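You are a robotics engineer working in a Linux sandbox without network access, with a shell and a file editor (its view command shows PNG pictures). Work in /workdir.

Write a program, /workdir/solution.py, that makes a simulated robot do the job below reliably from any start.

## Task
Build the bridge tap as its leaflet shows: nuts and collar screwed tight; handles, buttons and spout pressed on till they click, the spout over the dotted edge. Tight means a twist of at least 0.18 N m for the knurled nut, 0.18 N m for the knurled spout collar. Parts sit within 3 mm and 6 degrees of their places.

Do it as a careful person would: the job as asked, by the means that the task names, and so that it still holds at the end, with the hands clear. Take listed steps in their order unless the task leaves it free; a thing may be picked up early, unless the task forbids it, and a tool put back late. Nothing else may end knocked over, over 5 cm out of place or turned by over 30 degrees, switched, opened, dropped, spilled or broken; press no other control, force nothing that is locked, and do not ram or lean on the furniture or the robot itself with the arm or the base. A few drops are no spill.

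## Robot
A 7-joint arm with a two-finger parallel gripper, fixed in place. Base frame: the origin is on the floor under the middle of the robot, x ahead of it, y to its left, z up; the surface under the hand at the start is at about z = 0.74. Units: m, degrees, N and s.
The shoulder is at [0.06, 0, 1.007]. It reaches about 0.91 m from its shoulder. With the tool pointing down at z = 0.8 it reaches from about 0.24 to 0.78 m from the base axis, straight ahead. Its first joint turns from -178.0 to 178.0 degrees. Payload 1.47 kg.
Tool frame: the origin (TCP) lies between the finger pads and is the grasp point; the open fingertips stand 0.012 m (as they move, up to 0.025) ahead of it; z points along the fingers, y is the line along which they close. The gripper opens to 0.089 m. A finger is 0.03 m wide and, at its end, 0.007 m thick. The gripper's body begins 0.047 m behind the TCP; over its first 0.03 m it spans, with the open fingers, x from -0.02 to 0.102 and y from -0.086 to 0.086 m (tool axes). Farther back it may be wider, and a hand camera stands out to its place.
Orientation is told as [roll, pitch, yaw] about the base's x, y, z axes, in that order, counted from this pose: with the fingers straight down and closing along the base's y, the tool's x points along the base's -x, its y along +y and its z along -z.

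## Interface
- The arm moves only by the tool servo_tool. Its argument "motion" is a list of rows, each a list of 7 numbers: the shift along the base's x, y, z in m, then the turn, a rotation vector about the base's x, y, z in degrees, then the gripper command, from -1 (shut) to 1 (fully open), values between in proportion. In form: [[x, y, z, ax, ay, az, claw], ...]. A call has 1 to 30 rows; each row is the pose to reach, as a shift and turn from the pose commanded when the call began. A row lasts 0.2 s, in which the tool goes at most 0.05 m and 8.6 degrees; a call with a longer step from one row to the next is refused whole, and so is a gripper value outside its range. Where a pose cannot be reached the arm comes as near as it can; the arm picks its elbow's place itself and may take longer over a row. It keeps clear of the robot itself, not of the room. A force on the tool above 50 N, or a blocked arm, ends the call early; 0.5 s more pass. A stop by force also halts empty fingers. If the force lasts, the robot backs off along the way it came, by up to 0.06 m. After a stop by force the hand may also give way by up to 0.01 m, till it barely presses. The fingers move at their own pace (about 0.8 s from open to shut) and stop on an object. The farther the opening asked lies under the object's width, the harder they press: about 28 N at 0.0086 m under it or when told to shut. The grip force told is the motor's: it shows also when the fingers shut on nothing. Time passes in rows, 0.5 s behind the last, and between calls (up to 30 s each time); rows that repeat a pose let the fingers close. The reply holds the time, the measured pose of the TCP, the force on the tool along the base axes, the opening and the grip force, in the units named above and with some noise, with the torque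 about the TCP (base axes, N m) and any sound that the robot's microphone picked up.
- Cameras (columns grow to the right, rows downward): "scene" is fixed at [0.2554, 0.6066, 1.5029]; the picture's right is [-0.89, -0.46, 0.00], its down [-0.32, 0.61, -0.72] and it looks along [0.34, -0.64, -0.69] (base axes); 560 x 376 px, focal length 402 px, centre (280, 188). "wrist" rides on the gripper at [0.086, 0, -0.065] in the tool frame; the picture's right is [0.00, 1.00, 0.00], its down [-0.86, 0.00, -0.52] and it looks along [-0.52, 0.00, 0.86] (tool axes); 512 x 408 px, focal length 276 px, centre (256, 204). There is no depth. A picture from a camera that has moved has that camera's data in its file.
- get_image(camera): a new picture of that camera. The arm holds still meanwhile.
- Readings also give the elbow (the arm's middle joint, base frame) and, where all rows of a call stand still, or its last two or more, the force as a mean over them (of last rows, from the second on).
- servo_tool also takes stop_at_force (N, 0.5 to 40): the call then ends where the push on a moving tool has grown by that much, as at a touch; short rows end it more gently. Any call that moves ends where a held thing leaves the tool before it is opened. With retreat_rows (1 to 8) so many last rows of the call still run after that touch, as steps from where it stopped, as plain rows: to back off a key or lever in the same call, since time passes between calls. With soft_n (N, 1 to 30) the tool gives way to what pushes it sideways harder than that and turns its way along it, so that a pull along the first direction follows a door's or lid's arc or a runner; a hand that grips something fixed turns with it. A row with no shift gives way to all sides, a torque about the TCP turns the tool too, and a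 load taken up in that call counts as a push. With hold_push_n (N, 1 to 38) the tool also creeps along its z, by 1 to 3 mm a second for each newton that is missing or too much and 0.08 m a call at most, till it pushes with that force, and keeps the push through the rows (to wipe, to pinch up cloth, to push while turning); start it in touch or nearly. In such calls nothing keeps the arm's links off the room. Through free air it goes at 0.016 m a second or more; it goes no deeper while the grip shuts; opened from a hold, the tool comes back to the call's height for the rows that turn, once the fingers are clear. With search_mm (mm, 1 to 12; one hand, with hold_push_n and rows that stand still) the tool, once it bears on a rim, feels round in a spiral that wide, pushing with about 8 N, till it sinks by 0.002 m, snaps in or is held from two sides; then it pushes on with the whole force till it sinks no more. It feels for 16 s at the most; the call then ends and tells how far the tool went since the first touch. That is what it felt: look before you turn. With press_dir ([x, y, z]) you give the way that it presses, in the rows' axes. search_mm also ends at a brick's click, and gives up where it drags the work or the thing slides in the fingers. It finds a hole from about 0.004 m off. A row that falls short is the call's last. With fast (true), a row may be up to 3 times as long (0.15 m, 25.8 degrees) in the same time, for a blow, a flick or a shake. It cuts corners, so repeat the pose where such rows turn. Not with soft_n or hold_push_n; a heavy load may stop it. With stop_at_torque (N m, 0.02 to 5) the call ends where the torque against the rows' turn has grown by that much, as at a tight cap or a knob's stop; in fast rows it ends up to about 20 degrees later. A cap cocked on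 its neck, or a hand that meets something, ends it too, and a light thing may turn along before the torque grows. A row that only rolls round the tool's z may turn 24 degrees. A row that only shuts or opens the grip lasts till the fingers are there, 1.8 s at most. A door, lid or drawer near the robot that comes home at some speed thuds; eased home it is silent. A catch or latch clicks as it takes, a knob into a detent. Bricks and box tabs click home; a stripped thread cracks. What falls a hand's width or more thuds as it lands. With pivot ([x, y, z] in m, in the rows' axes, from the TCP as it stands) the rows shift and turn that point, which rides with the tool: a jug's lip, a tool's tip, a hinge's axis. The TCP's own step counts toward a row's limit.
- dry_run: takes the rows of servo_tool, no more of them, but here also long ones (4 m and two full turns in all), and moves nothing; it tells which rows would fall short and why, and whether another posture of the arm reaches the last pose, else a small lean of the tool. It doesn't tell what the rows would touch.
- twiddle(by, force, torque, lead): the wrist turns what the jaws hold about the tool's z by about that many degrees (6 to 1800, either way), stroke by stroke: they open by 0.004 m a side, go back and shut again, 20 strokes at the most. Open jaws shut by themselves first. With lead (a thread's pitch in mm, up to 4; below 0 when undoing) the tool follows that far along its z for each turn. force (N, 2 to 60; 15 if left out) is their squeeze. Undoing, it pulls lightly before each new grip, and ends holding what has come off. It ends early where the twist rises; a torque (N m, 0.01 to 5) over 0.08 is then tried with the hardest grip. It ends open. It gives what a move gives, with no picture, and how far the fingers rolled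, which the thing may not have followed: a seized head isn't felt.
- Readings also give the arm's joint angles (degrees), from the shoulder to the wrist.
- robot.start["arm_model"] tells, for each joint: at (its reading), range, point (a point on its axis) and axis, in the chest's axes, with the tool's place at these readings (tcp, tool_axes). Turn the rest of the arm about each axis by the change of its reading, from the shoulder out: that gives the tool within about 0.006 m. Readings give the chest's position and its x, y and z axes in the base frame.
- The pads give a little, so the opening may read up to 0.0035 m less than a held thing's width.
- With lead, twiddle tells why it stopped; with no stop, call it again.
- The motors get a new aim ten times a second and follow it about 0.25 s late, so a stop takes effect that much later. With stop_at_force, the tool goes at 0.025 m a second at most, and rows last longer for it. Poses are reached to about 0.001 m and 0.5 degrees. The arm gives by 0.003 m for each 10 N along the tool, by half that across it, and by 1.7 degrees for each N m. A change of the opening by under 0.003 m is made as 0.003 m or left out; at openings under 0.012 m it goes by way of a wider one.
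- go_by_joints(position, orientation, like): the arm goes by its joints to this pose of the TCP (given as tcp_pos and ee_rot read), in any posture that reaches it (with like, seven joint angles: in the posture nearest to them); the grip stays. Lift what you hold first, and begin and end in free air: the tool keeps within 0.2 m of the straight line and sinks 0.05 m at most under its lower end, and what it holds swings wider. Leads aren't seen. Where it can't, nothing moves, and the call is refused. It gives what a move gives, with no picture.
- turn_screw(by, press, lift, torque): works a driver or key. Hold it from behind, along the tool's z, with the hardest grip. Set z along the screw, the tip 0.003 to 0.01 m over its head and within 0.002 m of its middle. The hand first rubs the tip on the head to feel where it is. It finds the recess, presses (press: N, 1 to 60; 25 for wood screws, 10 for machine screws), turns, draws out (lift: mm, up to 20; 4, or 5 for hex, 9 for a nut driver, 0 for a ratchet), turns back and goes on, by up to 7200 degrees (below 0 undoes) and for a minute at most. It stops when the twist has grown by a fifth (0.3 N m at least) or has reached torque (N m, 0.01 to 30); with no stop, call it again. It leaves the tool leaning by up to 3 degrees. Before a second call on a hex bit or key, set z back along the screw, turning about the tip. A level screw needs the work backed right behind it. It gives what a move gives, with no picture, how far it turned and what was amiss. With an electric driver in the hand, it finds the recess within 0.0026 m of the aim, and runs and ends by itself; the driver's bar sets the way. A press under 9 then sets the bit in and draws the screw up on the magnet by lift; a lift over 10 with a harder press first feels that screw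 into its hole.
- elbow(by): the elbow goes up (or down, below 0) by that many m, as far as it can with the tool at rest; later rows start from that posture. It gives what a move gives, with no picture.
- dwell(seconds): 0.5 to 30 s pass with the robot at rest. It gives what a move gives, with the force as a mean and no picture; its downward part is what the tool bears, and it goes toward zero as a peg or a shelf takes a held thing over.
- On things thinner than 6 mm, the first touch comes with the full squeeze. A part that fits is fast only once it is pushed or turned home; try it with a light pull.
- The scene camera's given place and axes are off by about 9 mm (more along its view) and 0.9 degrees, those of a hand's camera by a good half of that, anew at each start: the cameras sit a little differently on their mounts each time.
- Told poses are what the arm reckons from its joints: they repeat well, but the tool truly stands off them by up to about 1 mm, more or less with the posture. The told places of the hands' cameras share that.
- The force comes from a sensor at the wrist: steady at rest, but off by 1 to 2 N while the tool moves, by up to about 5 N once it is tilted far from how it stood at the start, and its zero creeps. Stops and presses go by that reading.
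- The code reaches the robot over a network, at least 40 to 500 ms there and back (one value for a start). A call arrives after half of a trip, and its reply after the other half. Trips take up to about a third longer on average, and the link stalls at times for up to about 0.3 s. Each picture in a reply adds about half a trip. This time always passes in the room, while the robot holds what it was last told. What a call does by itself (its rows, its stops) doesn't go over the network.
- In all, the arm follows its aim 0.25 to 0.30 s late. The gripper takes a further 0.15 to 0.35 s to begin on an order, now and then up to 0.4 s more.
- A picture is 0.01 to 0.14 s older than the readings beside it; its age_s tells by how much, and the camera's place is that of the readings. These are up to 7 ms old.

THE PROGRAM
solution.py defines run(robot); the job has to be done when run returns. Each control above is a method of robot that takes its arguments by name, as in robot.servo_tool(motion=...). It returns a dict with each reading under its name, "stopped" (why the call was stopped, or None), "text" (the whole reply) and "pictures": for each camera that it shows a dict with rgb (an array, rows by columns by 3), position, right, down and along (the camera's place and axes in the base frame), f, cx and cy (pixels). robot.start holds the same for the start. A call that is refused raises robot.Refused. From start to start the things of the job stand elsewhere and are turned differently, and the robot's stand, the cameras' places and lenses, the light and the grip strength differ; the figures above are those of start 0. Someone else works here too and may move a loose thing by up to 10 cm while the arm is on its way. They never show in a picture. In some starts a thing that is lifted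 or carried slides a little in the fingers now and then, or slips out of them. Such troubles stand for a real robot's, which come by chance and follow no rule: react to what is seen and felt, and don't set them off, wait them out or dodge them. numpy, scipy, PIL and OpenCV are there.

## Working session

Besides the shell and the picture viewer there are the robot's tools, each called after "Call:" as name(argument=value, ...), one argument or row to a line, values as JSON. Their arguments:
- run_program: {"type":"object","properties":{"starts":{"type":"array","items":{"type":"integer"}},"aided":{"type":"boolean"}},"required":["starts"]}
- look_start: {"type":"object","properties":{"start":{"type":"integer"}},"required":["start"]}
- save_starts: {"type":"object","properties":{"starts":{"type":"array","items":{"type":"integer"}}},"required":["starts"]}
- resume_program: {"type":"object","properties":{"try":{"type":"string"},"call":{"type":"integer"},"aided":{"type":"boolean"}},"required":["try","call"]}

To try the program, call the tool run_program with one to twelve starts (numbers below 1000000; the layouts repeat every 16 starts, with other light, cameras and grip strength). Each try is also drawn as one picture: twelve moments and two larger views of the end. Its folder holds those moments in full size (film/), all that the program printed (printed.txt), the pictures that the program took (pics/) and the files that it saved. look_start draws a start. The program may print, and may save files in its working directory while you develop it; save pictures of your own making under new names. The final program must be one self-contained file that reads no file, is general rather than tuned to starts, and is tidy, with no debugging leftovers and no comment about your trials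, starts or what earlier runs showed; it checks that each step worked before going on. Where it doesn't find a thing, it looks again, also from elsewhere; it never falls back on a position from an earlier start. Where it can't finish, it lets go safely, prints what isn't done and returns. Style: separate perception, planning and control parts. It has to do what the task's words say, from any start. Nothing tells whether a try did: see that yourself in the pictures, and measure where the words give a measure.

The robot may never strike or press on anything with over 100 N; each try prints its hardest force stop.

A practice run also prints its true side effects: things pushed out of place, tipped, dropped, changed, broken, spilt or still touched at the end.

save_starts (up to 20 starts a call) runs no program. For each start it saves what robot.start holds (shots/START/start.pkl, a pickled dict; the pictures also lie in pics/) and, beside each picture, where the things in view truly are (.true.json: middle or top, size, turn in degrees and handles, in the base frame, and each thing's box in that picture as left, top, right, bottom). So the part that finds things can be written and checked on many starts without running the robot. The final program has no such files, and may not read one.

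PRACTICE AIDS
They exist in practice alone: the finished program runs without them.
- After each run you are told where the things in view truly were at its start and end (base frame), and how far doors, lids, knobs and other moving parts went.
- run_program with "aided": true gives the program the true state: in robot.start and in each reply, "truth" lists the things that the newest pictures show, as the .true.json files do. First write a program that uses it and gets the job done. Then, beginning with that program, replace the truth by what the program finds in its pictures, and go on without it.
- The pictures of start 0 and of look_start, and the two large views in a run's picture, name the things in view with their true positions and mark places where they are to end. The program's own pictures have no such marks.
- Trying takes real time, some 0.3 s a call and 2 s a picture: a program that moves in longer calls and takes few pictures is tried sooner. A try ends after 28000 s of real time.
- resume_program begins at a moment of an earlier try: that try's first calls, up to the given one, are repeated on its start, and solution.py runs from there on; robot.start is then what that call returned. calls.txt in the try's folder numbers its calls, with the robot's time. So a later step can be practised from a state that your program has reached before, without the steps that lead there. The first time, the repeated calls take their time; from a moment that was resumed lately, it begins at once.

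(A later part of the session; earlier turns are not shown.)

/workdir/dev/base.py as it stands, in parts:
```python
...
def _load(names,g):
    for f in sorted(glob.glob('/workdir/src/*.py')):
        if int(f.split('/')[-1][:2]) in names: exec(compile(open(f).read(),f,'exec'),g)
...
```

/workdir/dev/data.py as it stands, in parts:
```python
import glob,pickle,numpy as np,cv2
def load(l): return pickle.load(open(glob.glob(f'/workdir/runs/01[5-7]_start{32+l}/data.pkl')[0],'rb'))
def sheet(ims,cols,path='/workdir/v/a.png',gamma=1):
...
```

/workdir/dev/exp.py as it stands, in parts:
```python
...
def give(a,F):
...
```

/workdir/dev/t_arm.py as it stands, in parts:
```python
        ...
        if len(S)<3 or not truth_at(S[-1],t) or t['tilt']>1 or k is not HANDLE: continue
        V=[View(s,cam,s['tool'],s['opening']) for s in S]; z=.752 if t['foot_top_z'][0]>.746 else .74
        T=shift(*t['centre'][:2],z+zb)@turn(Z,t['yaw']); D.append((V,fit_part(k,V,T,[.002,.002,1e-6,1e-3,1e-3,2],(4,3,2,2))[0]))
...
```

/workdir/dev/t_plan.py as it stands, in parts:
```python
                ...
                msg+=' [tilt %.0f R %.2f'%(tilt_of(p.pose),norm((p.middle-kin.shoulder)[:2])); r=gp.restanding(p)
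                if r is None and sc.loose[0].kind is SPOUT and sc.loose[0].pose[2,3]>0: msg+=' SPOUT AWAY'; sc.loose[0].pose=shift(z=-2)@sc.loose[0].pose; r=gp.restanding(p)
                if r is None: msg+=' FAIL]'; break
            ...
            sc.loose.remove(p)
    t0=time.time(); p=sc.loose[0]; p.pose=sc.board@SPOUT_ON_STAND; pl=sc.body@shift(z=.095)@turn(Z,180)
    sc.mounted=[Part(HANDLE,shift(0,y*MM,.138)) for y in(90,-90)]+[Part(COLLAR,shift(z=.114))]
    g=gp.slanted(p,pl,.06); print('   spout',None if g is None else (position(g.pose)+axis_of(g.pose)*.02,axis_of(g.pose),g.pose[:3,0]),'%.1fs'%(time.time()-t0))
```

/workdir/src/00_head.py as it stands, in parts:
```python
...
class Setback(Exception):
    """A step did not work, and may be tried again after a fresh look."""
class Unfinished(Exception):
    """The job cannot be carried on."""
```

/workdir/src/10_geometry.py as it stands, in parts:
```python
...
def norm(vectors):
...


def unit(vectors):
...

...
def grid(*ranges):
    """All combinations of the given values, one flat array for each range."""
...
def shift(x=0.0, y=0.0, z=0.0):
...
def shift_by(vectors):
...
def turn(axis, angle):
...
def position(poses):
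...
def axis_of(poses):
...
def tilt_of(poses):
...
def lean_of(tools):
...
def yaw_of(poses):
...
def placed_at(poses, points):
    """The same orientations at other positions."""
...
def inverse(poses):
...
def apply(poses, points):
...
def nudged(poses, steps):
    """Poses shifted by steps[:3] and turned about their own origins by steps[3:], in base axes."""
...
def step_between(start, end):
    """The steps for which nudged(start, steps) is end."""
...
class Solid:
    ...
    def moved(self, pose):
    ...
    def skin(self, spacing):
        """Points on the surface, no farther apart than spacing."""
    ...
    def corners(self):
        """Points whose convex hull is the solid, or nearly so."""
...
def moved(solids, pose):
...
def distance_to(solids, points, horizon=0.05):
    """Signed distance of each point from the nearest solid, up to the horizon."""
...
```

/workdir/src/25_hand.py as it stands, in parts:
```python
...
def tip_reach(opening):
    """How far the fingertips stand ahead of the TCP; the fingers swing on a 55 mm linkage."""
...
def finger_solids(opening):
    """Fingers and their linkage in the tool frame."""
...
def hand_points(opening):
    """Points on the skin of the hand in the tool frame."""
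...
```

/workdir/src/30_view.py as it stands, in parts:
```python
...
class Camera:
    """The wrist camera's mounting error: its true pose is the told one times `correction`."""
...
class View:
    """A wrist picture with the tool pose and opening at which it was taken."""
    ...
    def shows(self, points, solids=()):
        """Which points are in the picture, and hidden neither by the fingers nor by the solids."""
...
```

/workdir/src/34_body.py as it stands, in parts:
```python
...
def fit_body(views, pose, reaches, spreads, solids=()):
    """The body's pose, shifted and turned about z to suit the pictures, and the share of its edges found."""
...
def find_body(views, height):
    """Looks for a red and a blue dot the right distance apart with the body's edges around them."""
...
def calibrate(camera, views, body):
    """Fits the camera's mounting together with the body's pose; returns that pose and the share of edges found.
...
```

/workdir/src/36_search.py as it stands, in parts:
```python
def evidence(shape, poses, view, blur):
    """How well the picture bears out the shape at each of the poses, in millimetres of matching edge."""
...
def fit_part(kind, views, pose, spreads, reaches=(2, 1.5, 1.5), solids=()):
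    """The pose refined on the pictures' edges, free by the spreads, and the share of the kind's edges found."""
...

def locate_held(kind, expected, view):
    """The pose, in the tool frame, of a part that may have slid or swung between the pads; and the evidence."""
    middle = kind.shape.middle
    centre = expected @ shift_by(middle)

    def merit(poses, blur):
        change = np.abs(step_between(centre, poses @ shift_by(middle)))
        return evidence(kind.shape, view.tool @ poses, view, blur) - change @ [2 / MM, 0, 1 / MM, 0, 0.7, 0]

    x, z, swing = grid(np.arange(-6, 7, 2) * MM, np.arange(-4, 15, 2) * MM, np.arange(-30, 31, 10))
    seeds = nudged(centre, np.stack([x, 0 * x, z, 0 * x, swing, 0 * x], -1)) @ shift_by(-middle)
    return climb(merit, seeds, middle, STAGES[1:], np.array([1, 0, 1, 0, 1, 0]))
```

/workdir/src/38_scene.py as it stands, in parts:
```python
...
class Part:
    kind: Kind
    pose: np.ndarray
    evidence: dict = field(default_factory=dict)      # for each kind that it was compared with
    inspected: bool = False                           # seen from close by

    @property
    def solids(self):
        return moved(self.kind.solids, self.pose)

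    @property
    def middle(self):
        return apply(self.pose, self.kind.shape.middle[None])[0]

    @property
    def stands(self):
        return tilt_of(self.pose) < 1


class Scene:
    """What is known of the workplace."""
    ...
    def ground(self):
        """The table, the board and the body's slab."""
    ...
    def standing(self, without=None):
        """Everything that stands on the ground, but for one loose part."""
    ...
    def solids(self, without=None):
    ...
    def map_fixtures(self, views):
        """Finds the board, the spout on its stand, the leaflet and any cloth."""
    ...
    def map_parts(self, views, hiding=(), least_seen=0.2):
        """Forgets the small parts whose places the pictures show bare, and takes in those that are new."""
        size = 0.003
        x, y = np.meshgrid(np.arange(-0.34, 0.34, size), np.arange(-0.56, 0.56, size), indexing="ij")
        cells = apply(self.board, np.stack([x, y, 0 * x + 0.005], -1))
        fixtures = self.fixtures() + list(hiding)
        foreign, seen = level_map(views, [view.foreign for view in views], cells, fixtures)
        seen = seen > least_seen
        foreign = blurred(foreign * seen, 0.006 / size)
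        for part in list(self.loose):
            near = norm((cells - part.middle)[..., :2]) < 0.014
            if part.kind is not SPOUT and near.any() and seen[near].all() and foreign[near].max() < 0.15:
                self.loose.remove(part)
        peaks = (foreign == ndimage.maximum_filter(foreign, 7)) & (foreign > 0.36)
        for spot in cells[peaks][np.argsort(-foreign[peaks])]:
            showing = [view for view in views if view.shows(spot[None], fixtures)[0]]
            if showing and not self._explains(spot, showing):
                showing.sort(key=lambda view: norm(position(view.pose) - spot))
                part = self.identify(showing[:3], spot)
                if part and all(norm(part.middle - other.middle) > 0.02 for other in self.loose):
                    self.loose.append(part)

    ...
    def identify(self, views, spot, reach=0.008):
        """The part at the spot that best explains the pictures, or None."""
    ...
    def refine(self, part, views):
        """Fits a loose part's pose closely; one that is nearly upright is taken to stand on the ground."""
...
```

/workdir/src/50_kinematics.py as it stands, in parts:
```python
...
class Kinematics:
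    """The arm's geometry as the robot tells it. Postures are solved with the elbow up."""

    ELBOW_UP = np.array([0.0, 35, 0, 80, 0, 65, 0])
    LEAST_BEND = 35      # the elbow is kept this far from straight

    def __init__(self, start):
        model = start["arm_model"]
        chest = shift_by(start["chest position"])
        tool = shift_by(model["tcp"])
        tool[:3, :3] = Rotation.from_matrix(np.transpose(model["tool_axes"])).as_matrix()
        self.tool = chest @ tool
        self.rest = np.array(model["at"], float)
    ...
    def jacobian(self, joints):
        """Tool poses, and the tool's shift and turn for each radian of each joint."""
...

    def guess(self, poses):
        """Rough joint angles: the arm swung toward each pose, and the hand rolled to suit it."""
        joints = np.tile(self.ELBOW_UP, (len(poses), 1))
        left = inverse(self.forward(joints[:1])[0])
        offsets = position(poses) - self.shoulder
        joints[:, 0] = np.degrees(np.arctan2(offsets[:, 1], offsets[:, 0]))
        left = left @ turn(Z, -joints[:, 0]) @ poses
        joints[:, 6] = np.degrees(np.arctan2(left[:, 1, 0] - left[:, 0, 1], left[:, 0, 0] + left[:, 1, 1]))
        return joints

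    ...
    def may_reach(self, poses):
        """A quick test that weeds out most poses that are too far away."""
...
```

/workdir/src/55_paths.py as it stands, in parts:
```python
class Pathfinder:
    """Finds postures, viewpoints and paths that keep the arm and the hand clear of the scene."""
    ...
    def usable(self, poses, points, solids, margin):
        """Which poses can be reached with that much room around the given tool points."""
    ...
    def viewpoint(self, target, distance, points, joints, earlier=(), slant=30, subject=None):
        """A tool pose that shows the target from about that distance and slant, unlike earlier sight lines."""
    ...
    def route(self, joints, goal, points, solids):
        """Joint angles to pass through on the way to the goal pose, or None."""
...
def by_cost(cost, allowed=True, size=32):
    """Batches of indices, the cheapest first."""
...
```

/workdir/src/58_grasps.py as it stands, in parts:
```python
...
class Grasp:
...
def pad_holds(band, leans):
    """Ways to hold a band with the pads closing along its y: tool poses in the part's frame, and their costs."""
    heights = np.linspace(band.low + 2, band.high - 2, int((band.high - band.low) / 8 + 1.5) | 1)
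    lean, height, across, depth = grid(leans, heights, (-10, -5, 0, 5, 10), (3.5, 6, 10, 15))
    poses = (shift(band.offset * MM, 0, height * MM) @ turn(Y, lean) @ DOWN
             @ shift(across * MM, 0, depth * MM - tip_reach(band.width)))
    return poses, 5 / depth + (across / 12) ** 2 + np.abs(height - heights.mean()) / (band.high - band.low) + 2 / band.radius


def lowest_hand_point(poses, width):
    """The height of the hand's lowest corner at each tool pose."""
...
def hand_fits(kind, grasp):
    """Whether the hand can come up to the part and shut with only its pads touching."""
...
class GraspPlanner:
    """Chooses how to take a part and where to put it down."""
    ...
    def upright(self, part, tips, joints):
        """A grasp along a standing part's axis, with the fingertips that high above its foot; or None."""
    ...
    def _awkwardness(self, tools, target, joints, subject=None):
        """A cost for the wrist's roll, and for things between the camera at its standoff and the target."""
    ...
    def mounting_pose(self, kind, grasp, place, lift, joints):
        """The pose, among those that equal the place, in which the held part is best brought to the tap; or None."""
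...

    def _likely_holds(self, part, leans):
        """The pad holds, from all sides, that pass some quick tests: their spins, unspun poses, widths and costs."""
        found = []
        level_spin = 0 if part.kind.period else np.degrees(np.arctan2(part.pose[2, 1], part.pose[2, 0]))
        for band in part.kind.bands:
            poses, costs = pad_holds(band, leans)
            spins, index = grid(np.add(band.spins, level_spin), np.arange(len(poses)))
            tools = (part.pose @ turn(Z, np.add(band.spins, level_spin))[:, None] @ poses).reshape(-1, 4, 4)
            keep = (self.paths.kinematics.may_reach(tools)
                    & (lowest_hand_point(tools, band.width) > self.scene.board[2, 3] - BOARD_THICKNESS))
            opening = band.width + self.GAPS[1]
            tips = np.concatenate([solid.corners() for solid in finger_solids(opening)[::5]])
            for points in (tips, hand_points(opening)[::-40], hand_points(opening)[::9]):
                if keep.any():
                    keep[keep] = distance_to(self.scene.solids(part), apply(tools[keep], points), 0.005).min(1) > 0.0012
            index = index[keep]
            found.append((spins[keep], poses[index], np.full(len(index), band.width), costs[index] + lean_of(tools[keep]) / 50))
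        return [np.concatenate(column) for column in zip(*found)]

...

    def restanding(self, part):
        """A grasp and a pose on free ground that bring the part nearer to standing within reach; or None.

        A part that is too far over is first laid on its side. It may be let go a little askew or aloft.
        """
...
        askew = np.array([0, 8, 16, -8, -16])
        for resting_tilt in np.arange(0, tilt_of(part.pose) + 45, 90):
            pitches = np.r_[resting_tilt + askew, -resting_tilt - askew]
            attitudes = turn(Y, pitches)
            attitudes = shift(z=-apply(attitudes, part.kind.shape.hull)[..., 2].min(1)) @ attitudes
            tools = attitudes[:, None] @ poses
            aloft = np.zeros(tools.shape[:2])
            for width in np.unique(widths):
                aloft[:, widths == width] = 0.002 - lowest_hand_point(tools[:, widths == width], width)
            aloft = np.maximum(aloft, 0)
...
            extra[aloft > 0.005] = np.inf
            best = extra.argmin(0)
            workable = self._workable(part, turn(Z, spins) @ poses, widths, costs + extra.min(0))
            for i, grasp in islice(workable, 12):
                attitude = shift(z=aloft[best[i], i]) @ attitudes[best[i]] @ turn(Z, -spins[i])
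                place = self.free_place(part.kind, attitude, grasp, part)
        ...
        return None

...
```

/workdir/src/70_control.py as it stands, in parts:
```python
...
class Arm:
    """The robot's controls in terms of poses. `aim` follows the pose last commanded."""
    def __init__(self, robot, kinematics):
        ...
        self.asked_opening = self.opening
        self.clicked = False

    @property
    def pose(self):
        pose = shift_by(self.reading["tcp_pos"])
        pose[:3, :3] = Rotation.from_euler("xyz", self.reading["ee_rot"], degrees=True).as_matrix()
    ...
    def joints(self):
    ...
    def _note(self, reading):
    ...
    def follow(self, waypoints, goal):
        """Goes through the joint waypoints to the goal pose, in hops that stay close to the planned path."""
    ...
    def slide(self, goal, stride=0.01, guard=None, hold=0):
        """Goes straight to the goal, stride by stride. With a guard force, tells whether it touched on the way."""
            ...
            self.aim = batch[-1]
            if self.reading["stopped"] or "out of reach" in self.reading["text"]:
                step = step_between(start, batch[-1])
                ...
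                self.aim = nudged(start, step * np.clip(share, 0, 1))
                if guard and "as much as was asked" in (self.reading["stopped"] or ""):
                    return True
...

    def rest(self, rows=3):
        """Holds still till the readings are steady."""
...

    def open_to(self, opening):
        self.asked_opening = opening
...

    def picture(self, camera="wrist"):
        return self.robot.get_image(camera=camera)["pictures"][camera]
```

```bash
cd /workdir
python3 - <<'E'
p='/workdir/src/58_grasps.py'; s=open(p).read()
a=s.index('    def _likely_holds')
s=s[:a]+'''    def _seems_free(self, tools, width, without):
        """A quick test of reach and of a few of the hand's points."""
        opening = width + self.GAPS[1]
        tips = np.concatenate([solid.corners() for solid in finger_solids(opening)[::5]])
        free = (self.paths.kinematics.may_reach(tools)
                & (lowest_hand_point(tools, width) > self.scene.board[2, 3] - BOARD_THICKNESS))
        for points in (tips, hand_points(opening)[::-40], hand_points(opening)[::9]):
            if free.any():
                free[free] = distance_to(self.scene.solids(without), apply(tools[free], points), 0.005).min(1) > 0.0012
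        return free

    def _likely_holds(self, part, leans):
        """The pad holds, from all sides, that seem free: their spins, unspun poses, widths and costs."""
        found = []
        level_spin = 0 if part.kind.period else np.degrees(np.arctan2(part.pose[2, 1], part.pose[2, 0]))
        for band in part.kind.bands:
            poses, costs = pad_holds(band, leans)
            spins, index = grid(np.add(band.spins, level_spin), np.arange(len(poses)))
            tools = (part.pose @ turn(Z, np.add(band.spins, level_spin))[:, None] @ poses).reshape(-1, 4, 4)
            free = self._seems_free(tools, band.width, part)
            index = index[free]
            found.append((spins[free], poses[index], np.full(len(index), band.width), costs[index] + lean_of(tools[free]) / 50))
        return [np.concatenate(column) for column in zip(*found)]

    def _workable(self, part, poses, widths, costs):
        """Yields the index and the Grasp of the holds that work where the part lies, roughly the cheapest first."""
        costs = costs + np.random.default_rng(0).uniform(0, 0.5, len(costs))
        for batch in by_cost(costs, np.isfinite(costs), 32)[:150]:
            batch = batch[self.paths.usable(part.pose @ poses[batch], np.zeros((1, 3)), self.scene.solids(part), 0.004)]
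            for width, gap in product(np.unique(widths[batch]), self.GAPS):
                some = [i for i in batch[widths[batch] == width] if hand_fits(part.kind, Grasp(poses[i], width, width + gap))]
                if some:
                    room = self.room(part.pose @ poses[some], width, width + gap, part)
                    yield from ((i, Grasp(poses[i], width, width + gap)) for i in np.array(some)[room > 0])

    def slanted(self, part, place):
        """A grasp from any side that serves both where the part lies and at its place; or None."""
        spins, poses, widths, costs = self._likely_holds(part, np.arange(-90, 91, 15))
        poses = turn(Z, spins) @ poses
        lifted = shift(z=2 * self.STANDOFF) @ place
        costs[~(self.paths.kinematics.may_reach(lifted @ poses) & self._seems_free(place @ poses, widths.max(), part))] = np.inf
        for _, grasp in self._workable(part, poses, widths, costs):
            if self.room((place @ grasp.pose)[None], grasp.width, grasp.opening, part, 2 * self.STANDOFF)[0] > 0.003:
                return grasp
        return None

    def restanding(self, part):
        """A grasp and a pose on free ground that bring the part nearer to standing within reach; or None.

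        A part that is too far over is first laid on its side, and so is the spout, which can't stand.
        A small part may be let go a little askew or aloft.
        """
        spins, poses, widths, costs = self._likely_holds(part, np.arange(-180, 180, 7.5))
        tilts, askew = np.arange(0, tilt_of(part.pose) + 45, 90), np.array([0, 8, 16, -8, -16])
        if part.kind is SPOUT:
            tilts, askew = [90], np.zeros(1)
            costs[spins % 180 != 90] = np.inf
        for tilt in tilts:
            attitudes = turn(Y, np.r_[tilt + askew, -tilt - askew])
            hull = apply(turn(Z, 90), part.kind.shape.hull)
            attitudes = shift(z=-apply(attitudes, hull)[..., 2].min(1)) @ attitudes
            tools = attitudes[:, None] @ poses
            aloft = np.zeros(tools.shape[:2])
            for width in np.unique(widths):
                aloft[:, widths == width] = np.maximum(0.002 - lowest_hand_point(tools[:, widths == width], width), 0)
            extra = np.abs(np.tile(askew, 2))[:, None] / 8 + aloft / 0.002 + lean_of(tools) / 50
            extra[aloft > 0.005] = np.inf
            best = extra.argmin(0)
            for i, grasp in islice(self._workable(part, turn(Z, spins) @ poses, widths, costs + extra.min(0)), 12):
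                attitude = shift(z=aloft[best[i], i]) @ attitudes[best[i]] @ turn(Z, -spins[i])
                place = self.free_place(part.kind, attitude, grasp, part)
                if place is not None:
                    return grasp, place
        return None

    def free_place(self, kind, attitude, grasp, without=None):
        """Where on level, open ground and well within reach a held part can be put down in that attitude; or None."""
        size, shoulder = 0.01, self.paths.kinematics.shoulder
        x, y = np.meshgrid(np.arange(-0.34, 0.341, size), np.arange(-0.6, 0.601, size), indexing="ij")
        outside = np.maximum(np.abs(x) - 0.125, np.abs(y) - 0.37)
        cells = apply(self.scene.board, np.stack([x, y, -BOARD_THICKNESS * (outside > 0)], -1))
        space = np.minimum(distance_to(self.scene.standing(without), cells + 0.015 * Z, 0.07), 3 * np.abs(outside))
        away = norm((cells - shoulder)[..., :2])
        rows, columns = np.nonzero((space > 0.03) & (away > 0.33) & (away < 0.66))
        rows, columns = rows[::3], columns[::3]
        attitudes = turn(Z, self.YAWS) @ shift_by(-apply(attitude, kind.shape.middle[None])[0] * [1, 1, 0]) @ attitude
        footprints = apply(turn(Z, -yaw_of(self.scene.board)) @ attitudes, kind.skin[::4])[..., :2] / size
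        spaces = ndimage.map_coordinates(space, [rows[:, None, None] + footprints[..., 0],
                                                 columns[:, None, None] + footprints[..., 1]], order=1).min(-1)
        spots = cells[rows, columns]
        costs = np.abs(away[rows, columns] - 0.52) / 0.1 - spaces.max(1) / 0.012 + np.abs(outside[rows, columns]) / 0.15
        costs[spaces.max(1) < 0.022] = np.inf
        for _ in range(6):
            if np.isinf(costs).all():
                break
            best = costs.argmin()
            costs[norm(spots - spots[best]) < 0.06] = np.inf
            places = shift_by(spots[best]) @ attitudes[spaces[best] > 0.7 * spaces[best].max()]
            tools = places @ grasp.pose
            room = self.room(tools, grasp.width, grasp.opening, without)
            if room.max() > 0.004:
                outward = axis_of(tools) @ unit((spots[best] - shoulder) * [1, 1, 0])
                cost = self._awkwardness(tools, spots[best], np.zeros(7), without) - room / 0.005 - 2 * outward
                return places[np.where(room > 0.004, cost, np.inf).argmin()]
        return None
'''
s=s.replace("(3.5, 6, 10, 15)","(3.5, 6, 8, 14)")
s=s.replace("int((band.high - band.low) / 8 + 1.5) | 1)","min(int((band.high - band.low) / 8 + 1.5) | 1, 7))")
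open(p,'w').write(s)

p='/workdir/src/50_kinematics.py'; s=open(p).read()
s=s.replace("LEAST_BEND = 35      # the elbow is kept this far from straight","LEAST_BEND = 32      # of the elbow joint, which keeps the arm from stretching fully\n    STIFFNESS = np.array([1500, 1500, 1000, 1000, 1000, 800, 800])      # of the joints, N m per radian")
s=s.replace('''    def guess(self''','''    def give(self, joints, force):
        """The step by which the tool's aim must lead its pose for it to exert that force."""
        (pose,), (jacobian,) = self.jacobian(joints[None])
        step = jacobian @ (jacobian[:3].T @ force / self.STIFFNESS)
        shifted = step[:3] + 0.00015 * (force + axis_of(pose) * (axis_of(pose) @ force))
        return np.r_[shifted, np.degrees(step[3:])] / 0.84

    def guess(self''')
open(p,'w').write(s)

p='/workdir/src/70_control.py'; s=open(p).read()
s=s.replace('''        self.clicked = False

''','''        self.clicked = False
        self.held = None             # the Grasp and the Part in the hand, with the part's pose in the tool frame
        self.grasp = None

''',1)
s=s[:s.index('    def open_to')]+'''    def steer(self, goal, stride=0.01, guard=None, hold=0):
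        """Like slide, but aims off by the servo's present error, so that the measured pose comes to the goal."""
        return self.slide(nudged(self.aim, step_between(self.pose, goal)), stride, guard, hold)

    def settle(self, goal, stride=0.01):
        for _ in range(3):
            self.steer(goal, stride, hold=3)
            if norm(position(self.pose) - position(goal)) < 0.00025:
                break

    def rise(self, height):
        self.slide(shift(z=height) @ self.aim, 0.008, hold=1)

    def withdraw(self, distance):
        self.slide(self.aim @ shift(z=-distance), 0.008, hold=1)

    def feel_down(self, depth, stride=0.002):
        """Goes down gently, and tells whether it touched something."""
        return self.slide(shift(z=-depth) @ self.aim, stride, guard=3, hold=1)

    def open_to(self, opening):
        self.asked_opening, self.held = min(opening, FULL_OPENING), None
        for _ in range(3):
            self.slide(self.aim)
            if abs(self.opening - self.asked_opening) < 0.003:
                break

    def grip(self, kind, grasp):
        self.asked_opening = 0
        self.slide(self.aim)
        self.rest()
        self.held, self.grasp = Part(kind, inverse(grasp.pose)), grasp
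        self.check_hold()

    def check_hold(self):
        if self.held and not -0.0045 < self.opening - self.grasp.width < 0.003:
            name, self.held = self.held.kind.name, None
            raise Setback(f"the {name} is not in the fingers as it should be")

    def points(self):
        """Points on the hand and on what it holds, in the tool frame."""
        points = hand_points(self.opening)
        return np.concatenate([points, apply(self.held.pose, self.held.kind.skin)]) if self.held else points

    def press(self, most, lowest):
        """Pushes straight down, harder and harder, till a click, the force `most` or the TCP height `lowest`."""
        line, force, self.clicked = self.aim, 8, False

        def level():
            return shift(z=self.pose[2, 3] - line[2, 3]) @ line

        for _ in range(16):
            height = self.pose[2, 3]
            self.slide(nudged(level(), self.kinematics.give(self.joints, -force * Z)), 0.003, hold=3)
            stuck = height - self.pose[2, 3] < 0.001
            if self.clicked or self.pose[2, 3] < lowest or (stuck and force >= most):
                break
            force = min(force + 6 * stuck, most)
        self.slide(level(), 0.006, hold=2)
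        return self.clicked

    def screw(self, torque, pitch, most_turns):
        """Screws down what is between the fingers; tells by how many turns it became tight, or None."""
        rolled = 0
        while rolled < 360 * most_turns:
            self._note(self.robot.twiddle(by=360, force=20, lead=pitch, torque=torque))
            self.aim, self.asked_opening, self.held = self.pose, self.opening, None
            rolled += max(abs(self.reading["fingers rolled"]), 90)
            if "rose to the torque asked" in (self.reading["stopped"] or ""):
                return rolled / 360
        return None

    def picture(self):
        return self.robot.get_image(camera="wrist")["pictures"]["wrist"]


class Mover:
    """Moves the arm along planned paths, and picks parts up and puts them down."""

    def __init__(self, arm, paths):
        self.arm = arm
        self.paths = paths
        self.scene = paths.scene

    def travel(self, goal):
        waypoints = self.paths.route(self.arm.joints, goal, self.arm.points(), self.scene.solids())
        if waypoints is None:
            raise Setback("there is no clear way for the arm")
        self.arm.follow(waypoints, goal)
        self.arm.rest()
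        self.arm.check_hold()

    def take(self, part, grasp):
        """From the standoff: comes up to the part, grips it and lifts it."""
        tool = part.pose @ grasp.pose
        self.arm.settle(tool @ shift(z=-0.04))
        if self.arm.steer(tool @ shift(z=-0.001), 0.005, guard=6, hold=3):
            raise Setback(f"the hand met something on its way to the {part.kind.name}")
        self.arm.settle(tool, 0.002)
        self.scene.loose.remove(part)
        self.arm.grip(part.kind, grasp)
        self.arm.rise(GraspPlanner.STANDOFF)
        self.arm.check_hold()

    def put_down(self, place):
        """From above the place: lowers the held part till it is there or touches, lets go and withdraws."""
        held = self.arm.held
        tool = place @ inverse(held.pose)
        if not self.arm.steer(shift(z=0.008) @ tool, 0.005, guard=5, hold=3):
            self.arm.feel_down(self.arm.pose[2, 3] - tool[2, 3] + 0.0005)
        self.scene.loose.append(Part(held.kind, self.arm.pose @ held.pose, {held.kind: np.inf}))
        self.arm.open_to(self.arm.grasp.opening)
        self.arm.withdraw(GraspPlanner.STANDOFF)
'''
s=s.replace("# the Grasp and the Part in the hand, with the part's pose in the tool frame","# the Part in the hand, with its pose in the tool frame")
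open(p,'w').write(s)
p='/workdir/src/38_scene.py'; s=open(p).read()
s=s.replace('''    inspected: bool = False                           # seen from close by
''','''    views: list = field(default_factory=list)         # from close by
''')
open(p,'w').write(s)
E
cat > src/80_observer.py <<'E'

class Observer:
    """Takes the camera to where it can see, and keeps the scene up to date."""

    OVERVIEW = [(0, 0), (-0.1, -0.3), (0.12, -0.3), (0.16, 0), (0.12, 0.28), (-0.1, 0.3), (-0.14, 0)]

    def __init__(self, mover):
        self.mover = mover
        self.arm, self.paths, self.scene = mover.arm, mover.paths, mover.scene
        self.camera = Camera()

    def snap(self):
        return View(self.arm.picture(), self.camera, self.arm.pose, self.arm.opening)

    def look(self, target, distance, slant, count=1, subject=None, earlier=()):
        """Pictures of the target from up to `count` different sides."""
        if not self.arm.held and self.arm.asked_opening < FULL_OPENING:
            self.arm.open_to(FULL_OPENING)
        views, sights = [], [unit(target - position(view.pose)) for view in earlier]
        for _ in range(count + 2):
            tool = self.paths.viewpoint(target, distance, self.arm.points(), self.arm.joints, sights, slant, subject)
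            if tool is None or len(views) == count:
                break
            sights.append(unit(target - apply(tool, CAMERA_PLACE[None])[0]))
            if self.paths.route(self.arm.joints, tool, self.arm.points(), self.scene.solids()) is not None:
                self.mover.travel(tool)
                views.append(self.snap())
        return views

    def look_over(self, frame, places, distance):
        return [view for x, y in places for view in self.look(position(frame @ shift(x, y)), distance, 5)]

    def survey(self):
        """Finds the tap, then everything around it, and calibrates the camera on the way."""
        self.arm.rise(max(0, self.scene.unknown_below + 0.07 - self.arm.pose[2, 3]))
        self.scene.body, views = self._find_body()
        views += self.look_over(self.scene.body, self.OVERVIEW, 0.4)
        self.scene.body, _ = fit_body(views, self.scene.body, (6, 4, 2), (0.008, 0.008, 0.008, 3))
        self.scene.map_fixtures(views)
        self.scene.unknown_below = self.scene.board[2, 3] + 0.06
        near = self.look(position(self.scene.body @ shift(z=0.11)), 0.18, 33, 3)
        for side, slant in product((RED_SIDE, BLUE_SIDE), (10, 35)):
            near += self.look(position(self.scene.body @ shift(0, side * MM, 0.11)), 0.15, slant, earlier=near[-3:])
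        self.scene.body, share = calibrate(self.camera, near, self.scene.body)
        if share < 0.3:
            raise Setback("the pictures of the tap's body don't agree")
        self.scene.map_fixtures(views)
        self.scene.map_parts(views)
        self.scene.unknown_below = 0

    def _find_body(self):
        """Looks first where the scene camera points, then all over the arm's reach."""
        fixed = self.arm.robot.start["pictures"]["scene"]
        eye, along = np.array(fixed["position"]), np.array(fixed["along"])
        first = eye + along * (NOMINAL_BOARD_HEIGHT - eye[2]) / along[2]
        ring = position(turn(Z, [0, -30, 30, -60, 60, -15, 15, -45, 45]) @ shift(0.62, 0, NOMINAL_BOARD_HEIGHT))
        views = []
        for target in [first, first, *ring]:
            views += self.look(target, 0.4, 15, earlier=views[-1:])
            body = find_body(views[-3:], NOMINAL_BOARD_HEIGHT)
            if body is not None:
                return body, views
        raise Setback("the tap's body is not to be seen")

    def find(self, kind):
        """A loose part of that kind, looked at from close by just now."""
        for spread in (1, 1.6, None):
            for _ in range(8):
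                likely = [part for part in self.scene.loose if part.kind is kind
                          or not part.views and part.evidence.get(kind, 0) > 0.5 * part.evidence.get(part.kind, 0)]
                if not likely:
                    break
                part = self.inspect(min(likely, key=lambda part: (
                    part.kind is not kind, tilt_of(part.pose) / 300 + norm(part.middle - self.paths.kinematics.shoulder))))
                if part and part.kind is kind:
                    return part
            if spread:
                self.sweep(spread)
        raise Unfinished(f"no {kind.name} is to be found")

    def sweep(self, spread):
        """Looks over the board and its surroundings once more, from lower down."""
        lengthwise = np.linspace(-0.34, 0.34, 5) * np.sqrt(spread)
        places = [(-0.12 * spread, y) for y in lengthwise] + [(0.11, y) for y in lengthwise[::-1]]
        self.scene.map_parts(self.look_over(self.scene.board, places, 0.26 * np.sqrt(spread)))

    def inspect(self, guess):
        """Looks at a part from three sides; returns what truly lies there, if anything does."""
        if guess.kind is SPOUT:
            guess.views = self.look(guess.middle, 0.24, 40, 3, guess)
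            guess.pose, share = fit_part(SPOUT, guess.views, guess.pose, [0.004] * 3 + [2] * 3, (8, 5, 3, 2, 1.5))
            return guess
        views = self.look(guess.middle, 0.16, 30, 3, guess)
        if not views:
            raise Setback(f"the camera can't get near the {guess.kind.name}")
        self.scene.loose.remove(guess)
        part = self.scene.identify(views, guess.middle)
        if part:
            part.views = views
            self.scene.refine(part, views)
            self.scene.loose.append(part)
        self.scene.map_parts(views)
        return part if part in self.scene.loose else None

    def confirm(self, part):
        """A last look at a part from the standoff: it must still be there."""
        view = self.snap()
        if part.kind is SPOUT:
            return
        shown = [evidence(part.kind.shape, part.pose[None], each, 0.001)[0] for each in [view] + part.views]
        if view.shows(part.middle[None], self.scene.standing(part))[0] and shown[0] < 0.3 * np.mean(shown[1:]):
            self.scene.loose.remove(part)
            self.scene.map_parts([view])
            raise Setback(f"the {part.kind.name} is no longer where it was")
        self.scene.refine(part, part.views + [view])

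    def locate_body(self, view):
        """Refines the body's pose on one picture, taken from the posture in which the arm is to work."""
        hiding = [solid for part in self.scene.mounted for solid in moved(part.solids, self.scene.body)]
        if self.arm.held:
            hiding += moved(self.arm.held.solids, view.tool)
        body, share = fit_body([view], self.scene.body, (4, 3, 2, 1.5), (0.002, 0.002, 0.0001, 0.5), hiding)
        if share < 0.3:
            raise Setback("the tap's body is not where it was")
        self.scene.body = body

    def locate_held(self, view):
        """Finds how the held part has slid in the fingers; it must still be held straight and well."""
        held = self.arm.held
        pose, _ = locate_held(held.kind, held.pose, view)
        change = step_between(inverse(self.arm.grasp.pose), pose)
        held.pose = pose
        if abs(change[4]) > 8:
            raise Setback(f"the {held.kind.name} has swung in the fingers")
        held.pose = placed_at(inverse(self.arm.grasp.pose), position(pose))
E
cat > src/90_job.py <<'E'

# ======================================================================================
# Job
# ======================================================================================

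LET_GO, PRESS, CLICK, SCREW = "let go", "press", "click", "screw"


@dataclass(eq=False)
class Step:
    """One part to mount. Measures are in millimetres; heights are those of the part's foot over the board."""
    kind: Kind
    side: float
    tips: float          # how high above its foot the fingertips take the part
    brink: float         # where it would stand on top instead of going in or over
    home: float
    fastening: str
    yaw: float = 0.0

    @property
    def name(self):
        return f"{self.kind.name} ({ {RED_SIDE: 'red side', MIDDLE: 'middle', BLUE_SIDE: 'blue side'}[self.side]})"

    @property
    def place(self):
        return shift(0, self.side * MM, self.home * MM) @ turn(Z, self.yaw)


def both_sides(red_kind, blue_kind, *measures):
    return [Step(red_kind, RED_SIDE, *measures), Step(blue_kind, BLUE_SIDE, *measures)]


LEAFLET = [*both_sides(SEAT, SEAT, 4.5, 114, 82, LET_GO),
           *both_sides(RED_CARTRIDGE, BLUE_CARTRIDGE, 32, 114, 92, PRESS),
           *both_sides(NUT, NUT, 2, 113.5, 104, SCREW),
           *both_sides(SHROUD, SHROUD, 3, 117, 100, LET_GO),
           *both_sides(HANDLE, HANDLE, 23.5, 146, 130, CLICK),
           *both_sides(RED_BUTTON, BLUE_BUTTON, 6.5, 158, 152, CLICK),
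           Step(BUSH, MIDDLE, 6.5, 124, 110, LET_GO),
           Step(COLLAR, MIDDLE, 8, 123, 114, SCREW),
           Step(SPOUT, MIDDLE, 0, 135, 95, CLICK, yaw=180)]


class Builder:
    """Works through the leaflet."""

    TRIES = 6
    HOVER = 0.04
    TIGHT = 0.26           # N m, with a margin over what the task asks
    THREAD_PITCH = 1.5     # mm
    PECKS = np.concatenate([[np.zeros(3)]] + [radius * MM * turn(Z, np.arange(count) * 360 / count)[:, :3, 0]
                                              for radius, count in ((0.8, 6), (1.6, 10), (2.5, 12))])

    def __init__(self, robot):
        kinematics = Kinematics(robot.start)
        self.scene = Scene()
        self.arm = Arm(robot, kinematics)
        self.paths = Pathfinder(kinematics, self.scene)
        self.grasps = GraspPlanner(self.paths)
        self.mover = Mover(self.arm, self.paths)
        self.observer = Observer(self.mover)
        self.to_do = list(LEAFLET)

    def build(self):
        self.keep_trying(self.observer.survey)
        while self.to_do:
            step = self.to_do[0]
            self.keep_trying(self.mount, step)
            print(f"mounted: {step.name}")
            self.to_do.pop(0)

    def keep_trying(self, action, *arguments):
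        for _ in range(self.TRIES):
            try:
                return action(*arguments)
            except Setback as setback:
                print(f"trying again, as {setback}")
                self.recover()
        raise Unfinished("too many tries went wrong")

    def recover(self):
        """Gets the hand clear and empty."""
        try:
            if self.arm.held:
                self.arm.rise(0.03)
                self.arm.check_hold()
                self.lay_aside()
        except Setback:
            pass
        if not self.arm.held:
            self.arm.open_to(self.arm.opening + 0.008)
            self.arm.withdraw(0.04)

    def lay_aside(self):
        held = self.arm.held
        attitude = turn(X, 90) @ shift(y=0.012) if held.kind is SPOUT else np.eye(4)
        place = self.grasps.free_place(held.kind, attitude, replace(self.arm.grasp, pose=inverse(held.pose)))
        if place is None:
            raise Unfinished(f"there is no room to put the {held.kind.name} down")
        self.carry_to(place)

    def mount(self, step):
        self.fetch(step)
        line = self.hover_over(step)
        self.insert(step, line)
        self.fasten(step, line)
        self.scene.mounted.append(Part(step.kind, step.place))
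        self.verify(step)

    # Fetching

    def fetch(self, step):
        """Gets the step's part into the hand, first standing it within easy reach if need be."""
        for _ in range(6):
            part = self.observer.find(step.kind)
            if step.kind is SPOUT:
                grasp = self.grasps.slanted(part, self.scene.body @ step.place)
            else:
                grasp = self.grasps.upright(part, step.tips * MM, self.arm.joints) if part.stands else None
            if grasp:
                return self.pick(part, grasp)
            self.restand(part)
        raise Setback(f"the {step.kind.name} won't stand")

    def pick(self, part, grasp):
        self.arm.open_to(grasp.opening)
        self.mover.travel(part.pose @ grasp.pose @ shift(z=-GraspPlanner.STANDOFF))
        self.observer.confirm(part)
        self.mover.take(part, grasp)

    def restand(self, part):
        """Puts the part, or else a thing that is in the way of it, down on open ground."""
        plan = self.grasps.restanding(part)
        if plan is None:
            part = self.observer.inspect(self.hindrance(part))
            plan = part and self.grasps.restanding(part)
        if plan is None:
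            raise Setback("a part that is in the way can't be moved")
        grasp, place = plan
        self.pick(part, grasp)
        self.carry_to(place)

    def hindrance(self, part):
        """The loose thing without which the part could be taken."""
        loose = self.scene.loose
        others = [other for other in loose if other is not part
                  and distance_to(other.solids, part.middle, 1) < (0.3 if other.kind is SPOUT else 0.07)]
        try:
            for other in sorted(others, key=lambda other: other.kind is SPOUT):
                self.scene.loose = [each for each in loose if each is not other]
                if self.grasps.restanding(part):
                    return other
        finally:
            self.scene.loose = loose
        raise Unfinished(f"the {part.kind.name} is out of reach")

    def carry_to(self, place):
        self.mover.travel(shift(z=GraspPlanner.STANDOFF) @ place @ inverse(self.arm.held.pose))
        self.mover.put_down(place)

    # Mounting

    def hover_over(self, step):
        """Brings the held part over its place; returns the tool pose at which the part would be home."""
        lift = (step.brink - step.home) * MM + self.HOVER
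        sunk = self.release_height(step) - step.home * MM
        place = self.grasps.mounting_pose(step.kind, self.arm.grasp, shift(z=sunk) @ self.scene.body @ step.place,
                                          lift - sunk, self.arm.joints)
        if place is None:
            raise Setback(f"the hand has no room to mount the {step.name}")
        place = inverse(self.scene.body) @ shift(z=-sunk) @ place
        self.mover.travel(shift(z=lift) @ self.scene.body @ place @ self.arm.grasp.pose)
        view = self.observer.snap()
        self.observer.locate_held(view)
        self.observer.locate_body(view)
        return self.scene.body @ place @ inverse(self.arm.held.pose)

    @staticmethod
    def release_height(step):
        """How low the fingers can bring the part: one that goes into a socket drops the rest of the way."""
        return (step.brink - step.tips if step.kind in (SEAT, BUSH) else step.home) * MM

    def insert(self, step, home):
        """Lowers the part into or over its socket, trying a little to the sides where it stands on the brink."""
        brink = shift(z=(step.brink - step.home) * MM) @ home
        lowest = home[2, 3] + self.release_height(step) - step.home * MM - 0.002
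        self.arm.settle(placed_at(home, position(home) + (self.arm.pose[2, 3] - home[2, 3]) * Z))
        if self.arm.steer(shift(z=0.004) @ brink, 0.004, guard=4, hold=3):
            raise Setback(f"the {step.kind.name} touched too early")
        for peck in self.PECKS:
            self.arm.settle(shift_by(peck + 0.002 * Z) @ brink)
            self.arm.feel_down(self.arm.pose[2, 3] - lowest, 0.0015)
            self.arm.check_hold()
            if self.arm.pose[2, 3] < brink[2, 3] - 0.0022:
                return
            self.arm.slide(shift(z=brink[2, 3] + 0.002 - self.arm.pose[2, 3]) @ self.arm.aim, 0.004, hold=3)
        raise Setback(f"the {step.kind.name} won't go on")

    def fasten(self, step, home):
        opening, fast = self.arm.grasp.opening, True
        if step.fastening == SCREW:
            fast = self.arm.screw(self.TIGHT, self.THREAD_PITCH, 8) is not None
        else:
            if step.fastening != LET_GO:
                fast = self.arm.press(32, home[2, 3] - 0.003)
            self.arm.open_to(opening)
        self.arm.withdraw(GraspPlanner.STANDOFF)
        if not fast and step.fastening != SCREW and step.kind is not SPOUT:
            self.press_on_top(step)

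    def press_on_top(self, step):
        """Presses a part home with the shut fingertips."""
        top = position(self.scene.body @ step.place) + (step.kind.shape.points[:, 2].max() + tip_reach(0)) * Z
        self.arm.open_to(0)
        self.arm.settle(placed_at(self.arm.pose, top + 0.025 * Z))
        self.arm.feel_down(0.027)
        self.arm.press(40, top[2] - 0.003)
        height = self.arm.pose[2, 3] - top[2]
        self.arm.withdraw(0.03)
        print("top", height)

    def verify(self, step):
        self.observer.look(position(self.scene.body @ step.place) + 0.01 * Z, 0.15, 5 if step.kind in (SEAT, BUSH) else 45)


def run(robot):
    builder = Builder(robot)
    try:
        builder.build()
    except Unfinished as reason:
        print(f"stopped, as {reason}; not done: {', '.join(step.name for step in builder.to_do)}")
E
cat > dev/harness.py <<'E'
# development wrapper: runs src/*.py with tracing and saves every view
import sys,glob,pickle,time,traceback,functools,os
G=globals()
for f in sorted(glob.glob('/workdir/src/*.py')): exec(compile(open(f).read(),f,'exec'),G)
np.set_printoptions(precision=1,suppress=True,linewidth=200)
S=dict(shots=[],b=None,truth={},calls=0,depth=0)
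def fmt(v):
    if isinstance(v,Part): return '<%s %s tilt %.0f %s>'%(v.kind.name,(v.middle*1e3).round(1),tilt_of(v.pose),' '.join('%s:%.0f'%(k.name[-4:],e) for k,e in sorted(v.evidence.items(),key=lambda x:-x[1])[:2]))
    if isinstance(v,(Step,Kind)): return v.name
    if isinstance(v,Grasp): return '<g w%.0f/%.0f lean %.0f>'%(v.width*1e3,v.opening*1e3,lean_of(v.pose))
    if isinstance(v,View): return 'view'
    if isinstance(v,np.ndarray) and v.shape==(4,4): return '%s t%.0f y%.0f'%((position(v)*1e3).round(1),tilt_of(v),yaw_of(v))
    if isinstance(v,np.ndarray): return '' if v.size==7 else str((v*1e3).round(1))
    if isinstance(v,(tuple,list)): return '('+', '.join(map(fmt,v))+')'
    if isinstance(v,float): return '%.4f'%v
    return str(v)
def state():
    a=S['b'].arm; r=a.reading
    return 'tcp %s w%.1f F%s'%((position(a.pose)*1e3).round(1),a.opening*1e3,a.force.round(0))
def trace(cls,name,st=False):
    f=getattr(cls,name)
    @functools.wraps(f)
    def g(self,*a,**k):
        t=time.process_time(); c=S['calls']
        try: r=f(self,*a,**k)
        except (Setback,Unfinished) as e:
            print('#%d %ds %s(%s) !! %s | %s'%(S['calls'],S['b'].arm.reading['time_s'],name,', '.join(map(fmt,a)),e,state())); raise
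        print('#%d %ds %s(%s) -> %s %s%s'%(S['calls'],S['b'].arm.reading['time_s'],name,', '.join(map(fmt,a)),fmt(r) if r is not None else '',state() if st else '',' cpu%.0f'%(time.process_time()-t) if time.process_time()-t>4 else '')); return r
    setattr(cls,name,g)
for n in('feel_down','press','screw','grip'): trace(Arm,n,True)
for n in('upright','restanding','slanted'): trace(GraspPlanner,n)
for n in('inspect','sweep','survey'): trace(Observer,n)
for n in('hover_over','hindrance'): trace(Builder,n)
trace(Mover,'put_down',True)
_snap=Observer.snap
def snap(self):
    v=_snap(self); fr=[f.name for f in traceback.extract_stack() if '/src/' in f.filename]; b=S['b']
    tag=[n for n in fr if n not in('look','look_over','keep_trying','build','run','mount','fetch')]
    S['shots'].append(dict(S['pic'],tag='/'.join(tag),tool=v.tool,opening=v.opening,truth=S['last_truth'],step=len(LEAFLET)-len(b.to_do),corr=self.camera.correction.copy(),body=b.scene.body,call=S['calls'],
        held=b.arm.held and (b.arm.held.kind.name,b.arm.held.pose.copy()),joints=b.arm.joints)); return v
Observer.snap=snap
def true_near(p,name=None):
    T=[t for t in S['last_truth'] or [] if not t['name'].startswith('tap ')]
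    if not T: return ''
    t=min(T,key=lambda t:norm(np.array(t['centre'])-p)); return 'true %s d%s tilt %s z %s'%(t['name'],((np.array(t['centre'])-p)*1e3).round(1),t.get('tilt'),t.get('foot_top_z'))
def after(cls,name,msg):
    f=getattr(cls,name)
    def g(self,*a,**k):
        b=S['b']; pre=(b.scene.body,b.arm.held and b.arm.held.pose.copy())
        try: return f(self,*a,**k)
        finally: print('   ',name,msg(b,pre,*a))
    setattr(cls,name,g)
K=np.array([1e3,1e3,1e3,1,1,1])
after(Observer,'locate_body',lambda b,pre,v:step_between(pre[0],b.scene.body)*K)
after(Observer,'locate_held',lambda b,pre,v:'%s %s'%(step_between(pre[1],b.arm.held.pose)*K,true_near(apply(v.tool,b.arm.held.middle[None])[0])))
after(Observer,'confirm',lambda b,pre,p:fmt(p)+true_near(p.middle))
after(Builder,'verify',lambda b,pre,s:true_near(apply(b.scene.body@s.place,s.kind.shape.middle[None])[0]))
class Spy:
    def __init__(s,r): s.r=r; s.start=r.start; s.Refused=r.Refused
    def __getattr__(s,n):
        def g(**k):
            S['calls']+=1
            try: r=getattr(s.r,n)(**k)
            except s.r.Refused as e: print('   REFUSED',n,str(e)[:200]); raise
            if n=='get_image': S['pic']=r['pictures']['wrist']; S['last_truth']=r.get('truth')
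            h=[l for l in r['text'].splitlines() if l.startswith('heard') or 'out of reach' in l]
            if h or (r.get('stopped') and 'as much as was asked' not in r['stopped']): print('   #%d'%S['calls'],n,r.get('stopped'),h,r.get('fingers rolled',''))
            return r
        return g
_init=Builder.__init__
def init(self,robot): _init(self,robot); S['b']=self
Builder.__init__=init
_run=run
def run(robot):
    out=sys.stdout; sys.stdout=open('log.txt','w',buffering=1); err=''
    try: _run(Spy(robot))
    except Exception as e: traceback.print_exc(file=sys.stdout); err=repr(e)
    finally:
        pickle.dump(dict(shots=S['shots'],start=robot.start),open('data.pkl','wb')); sys.stdout=out
        L=open('log.txt').read().splitlines(); print('mounted',sum(l.startswith('mounted') for l in L),'retries',sum(l.startswith('trying') for l in L),[l[:100] for l in L if l.startswith('stopped')],err)
E
cat > solution.py <<'E'
exec(compile(open('/workdir/dev/harness.py').read(),'/workdir/dev/harness.py','exec'))
E
cd dev; sed -i "s/sc.loose\[0\].pose=shift(z=-2)@sc.loose\[0\].pose; r=/r=gp.restanding(sc.loose[0]); msg+=str(r and (position(inverse(sc.board)@r[1]).round(2),lean_of(r[0].pose).round(),position(r[0].pose))); sc.loose[0].pose=r[1]; r=/; s/p.pose=sc.board@SPOUT_ON_STAND;//; s/gp.slanted(p,pl,.06)/gp.slanted(p,pl)/" t_plan.py; (OMP_NUM_THREADS=1 python3 t_plan.py 12 14 15 9 > /tmp/b.txt 2>&1 ) & cd /workdir/dev; OMP_NUM_THREADS=1 python3 t_plan.py 4 8 10 0| cut -c1-290; wait; cut -c1-290 /tmp/b.txt
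```

```text
layout 4
   red cartridge (0)  [tilt 0 R 0.73 w24 gap14 pick 7 place 8 ->0 aloft -0 mid(-1,21)] direct 3.1s
   cross handle (56)  [tilt 55 R 0.78 SPOUT AWAY(array([-0.26,  0.37, -0.  ]), np.float64(90.0), array([-0.   , -0.017,  0.11 ])) w42 gap14 pick 13 place 59 ->8 aloft -0 mid(2,-9)] direct 3.6s
   spout (array([0.   , 0.003, 0.145]), array([ 0.,  1., -0.]), array([0., 0., 1.])) 0.2s
layout 8
   red cartridge (0)  [tilt 0 R 0.64 w24 gap14 pick 0 place 0 ->0 aloft -0 mid(-5,19)] direct 5.9s
   valve shroud (20)  [tilt 22 R 0.77 SPOUT AWAY(array([-0.14, -0.44, -0.  ]), np.float64(90.0), array([-0.   , -0.017,  0.11 ])) w44 gap14 pick 39 place 52 ->0 aloft -0 mid(-5,4)] direct 4.9s
   spout (array([ 0.   , -0.002,  0.145]), array([-0.259,  0.966, -0.   ]), array([-0.,  0.,  1.])) 0.9s
layout 10
   knurled nut (0)  [tilt 0 R 0.86 SPOUT AWAY(array([ 0.18,  0.28, -0.  ]), np.float64(30.0), array([0.   , 0.018, 0.122])) FAIL] 5.4s
   red button (0)  [tilt 0 R 0.72 SPOUT AWAY(array([ 0.15,  0.33, -0.  ]), np.float64(90.0), array([0.   , 0.017, 0.115])) FAIL] 0.8s
   spout (array([0.   , 0.007, 0.102]), array([-0.   , -0.5  , -0.866]), array([ 0.   ,  0.866, -0.5  ])) 0.1s
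layout 0
   spout (array([0.   , 0.004, 0.102]), array([ 0.   ,  0.5  , -0.866]), array([0.   , 0.866, 0.5  ])) 2.0s
layout 12
   valve shroud (0)  [tilt 0 R 0.81 SPOUT AWAY(array([-0.26,  0.3 , -0.  ]), np.float64(90.0), array([-0.   , -0.017,  0.11 ])) w44 gap14 pick 22 place 22 ->0 aloft 0 mid(-5,8)] direct 3.7s
   spout (array([0.   , 0.003, 0.14 ]), array([ 0.,  1., -0.]), array([0., 0., 1.])) 0.2s
layout 14
   cross handle (0)  [tilt 0 R 0.80 SPOUT AWAY(array([-0.26,  0.3 , -0.  ]), np.float64(90.0), array([-0.   , -0.017,  0.11 ])) FAIL] 3.2s
   spout (array([0.   , 0.003, 0.14 ]), array([ 0.,  1., -0.]), array([0., 0., 1.])) 0.2s
layout 15
   red cartridge (0)  [tilt 0 R 0.75 SPOUT AWAY(array([-0.07, -0.44, -0.  ]), np.float64(90.0), array([-0.   , -0.017,  0.128])) w8 gap14 pick 8 place 7 ->0 aloft -0 mid(2,-6)] direct 8.5s
   spout (array([0.   , 0.003, 0.145]), array([ 0.,  1., -0.]), array([0., 0., 1.])) 0.2s
layout 9
   spout (array([0.001, 0.004, 0.102]), array([ 0.129,  0.483, -0.866]), array([0.224, 0.837, 0.5  ])) 3.4s
```

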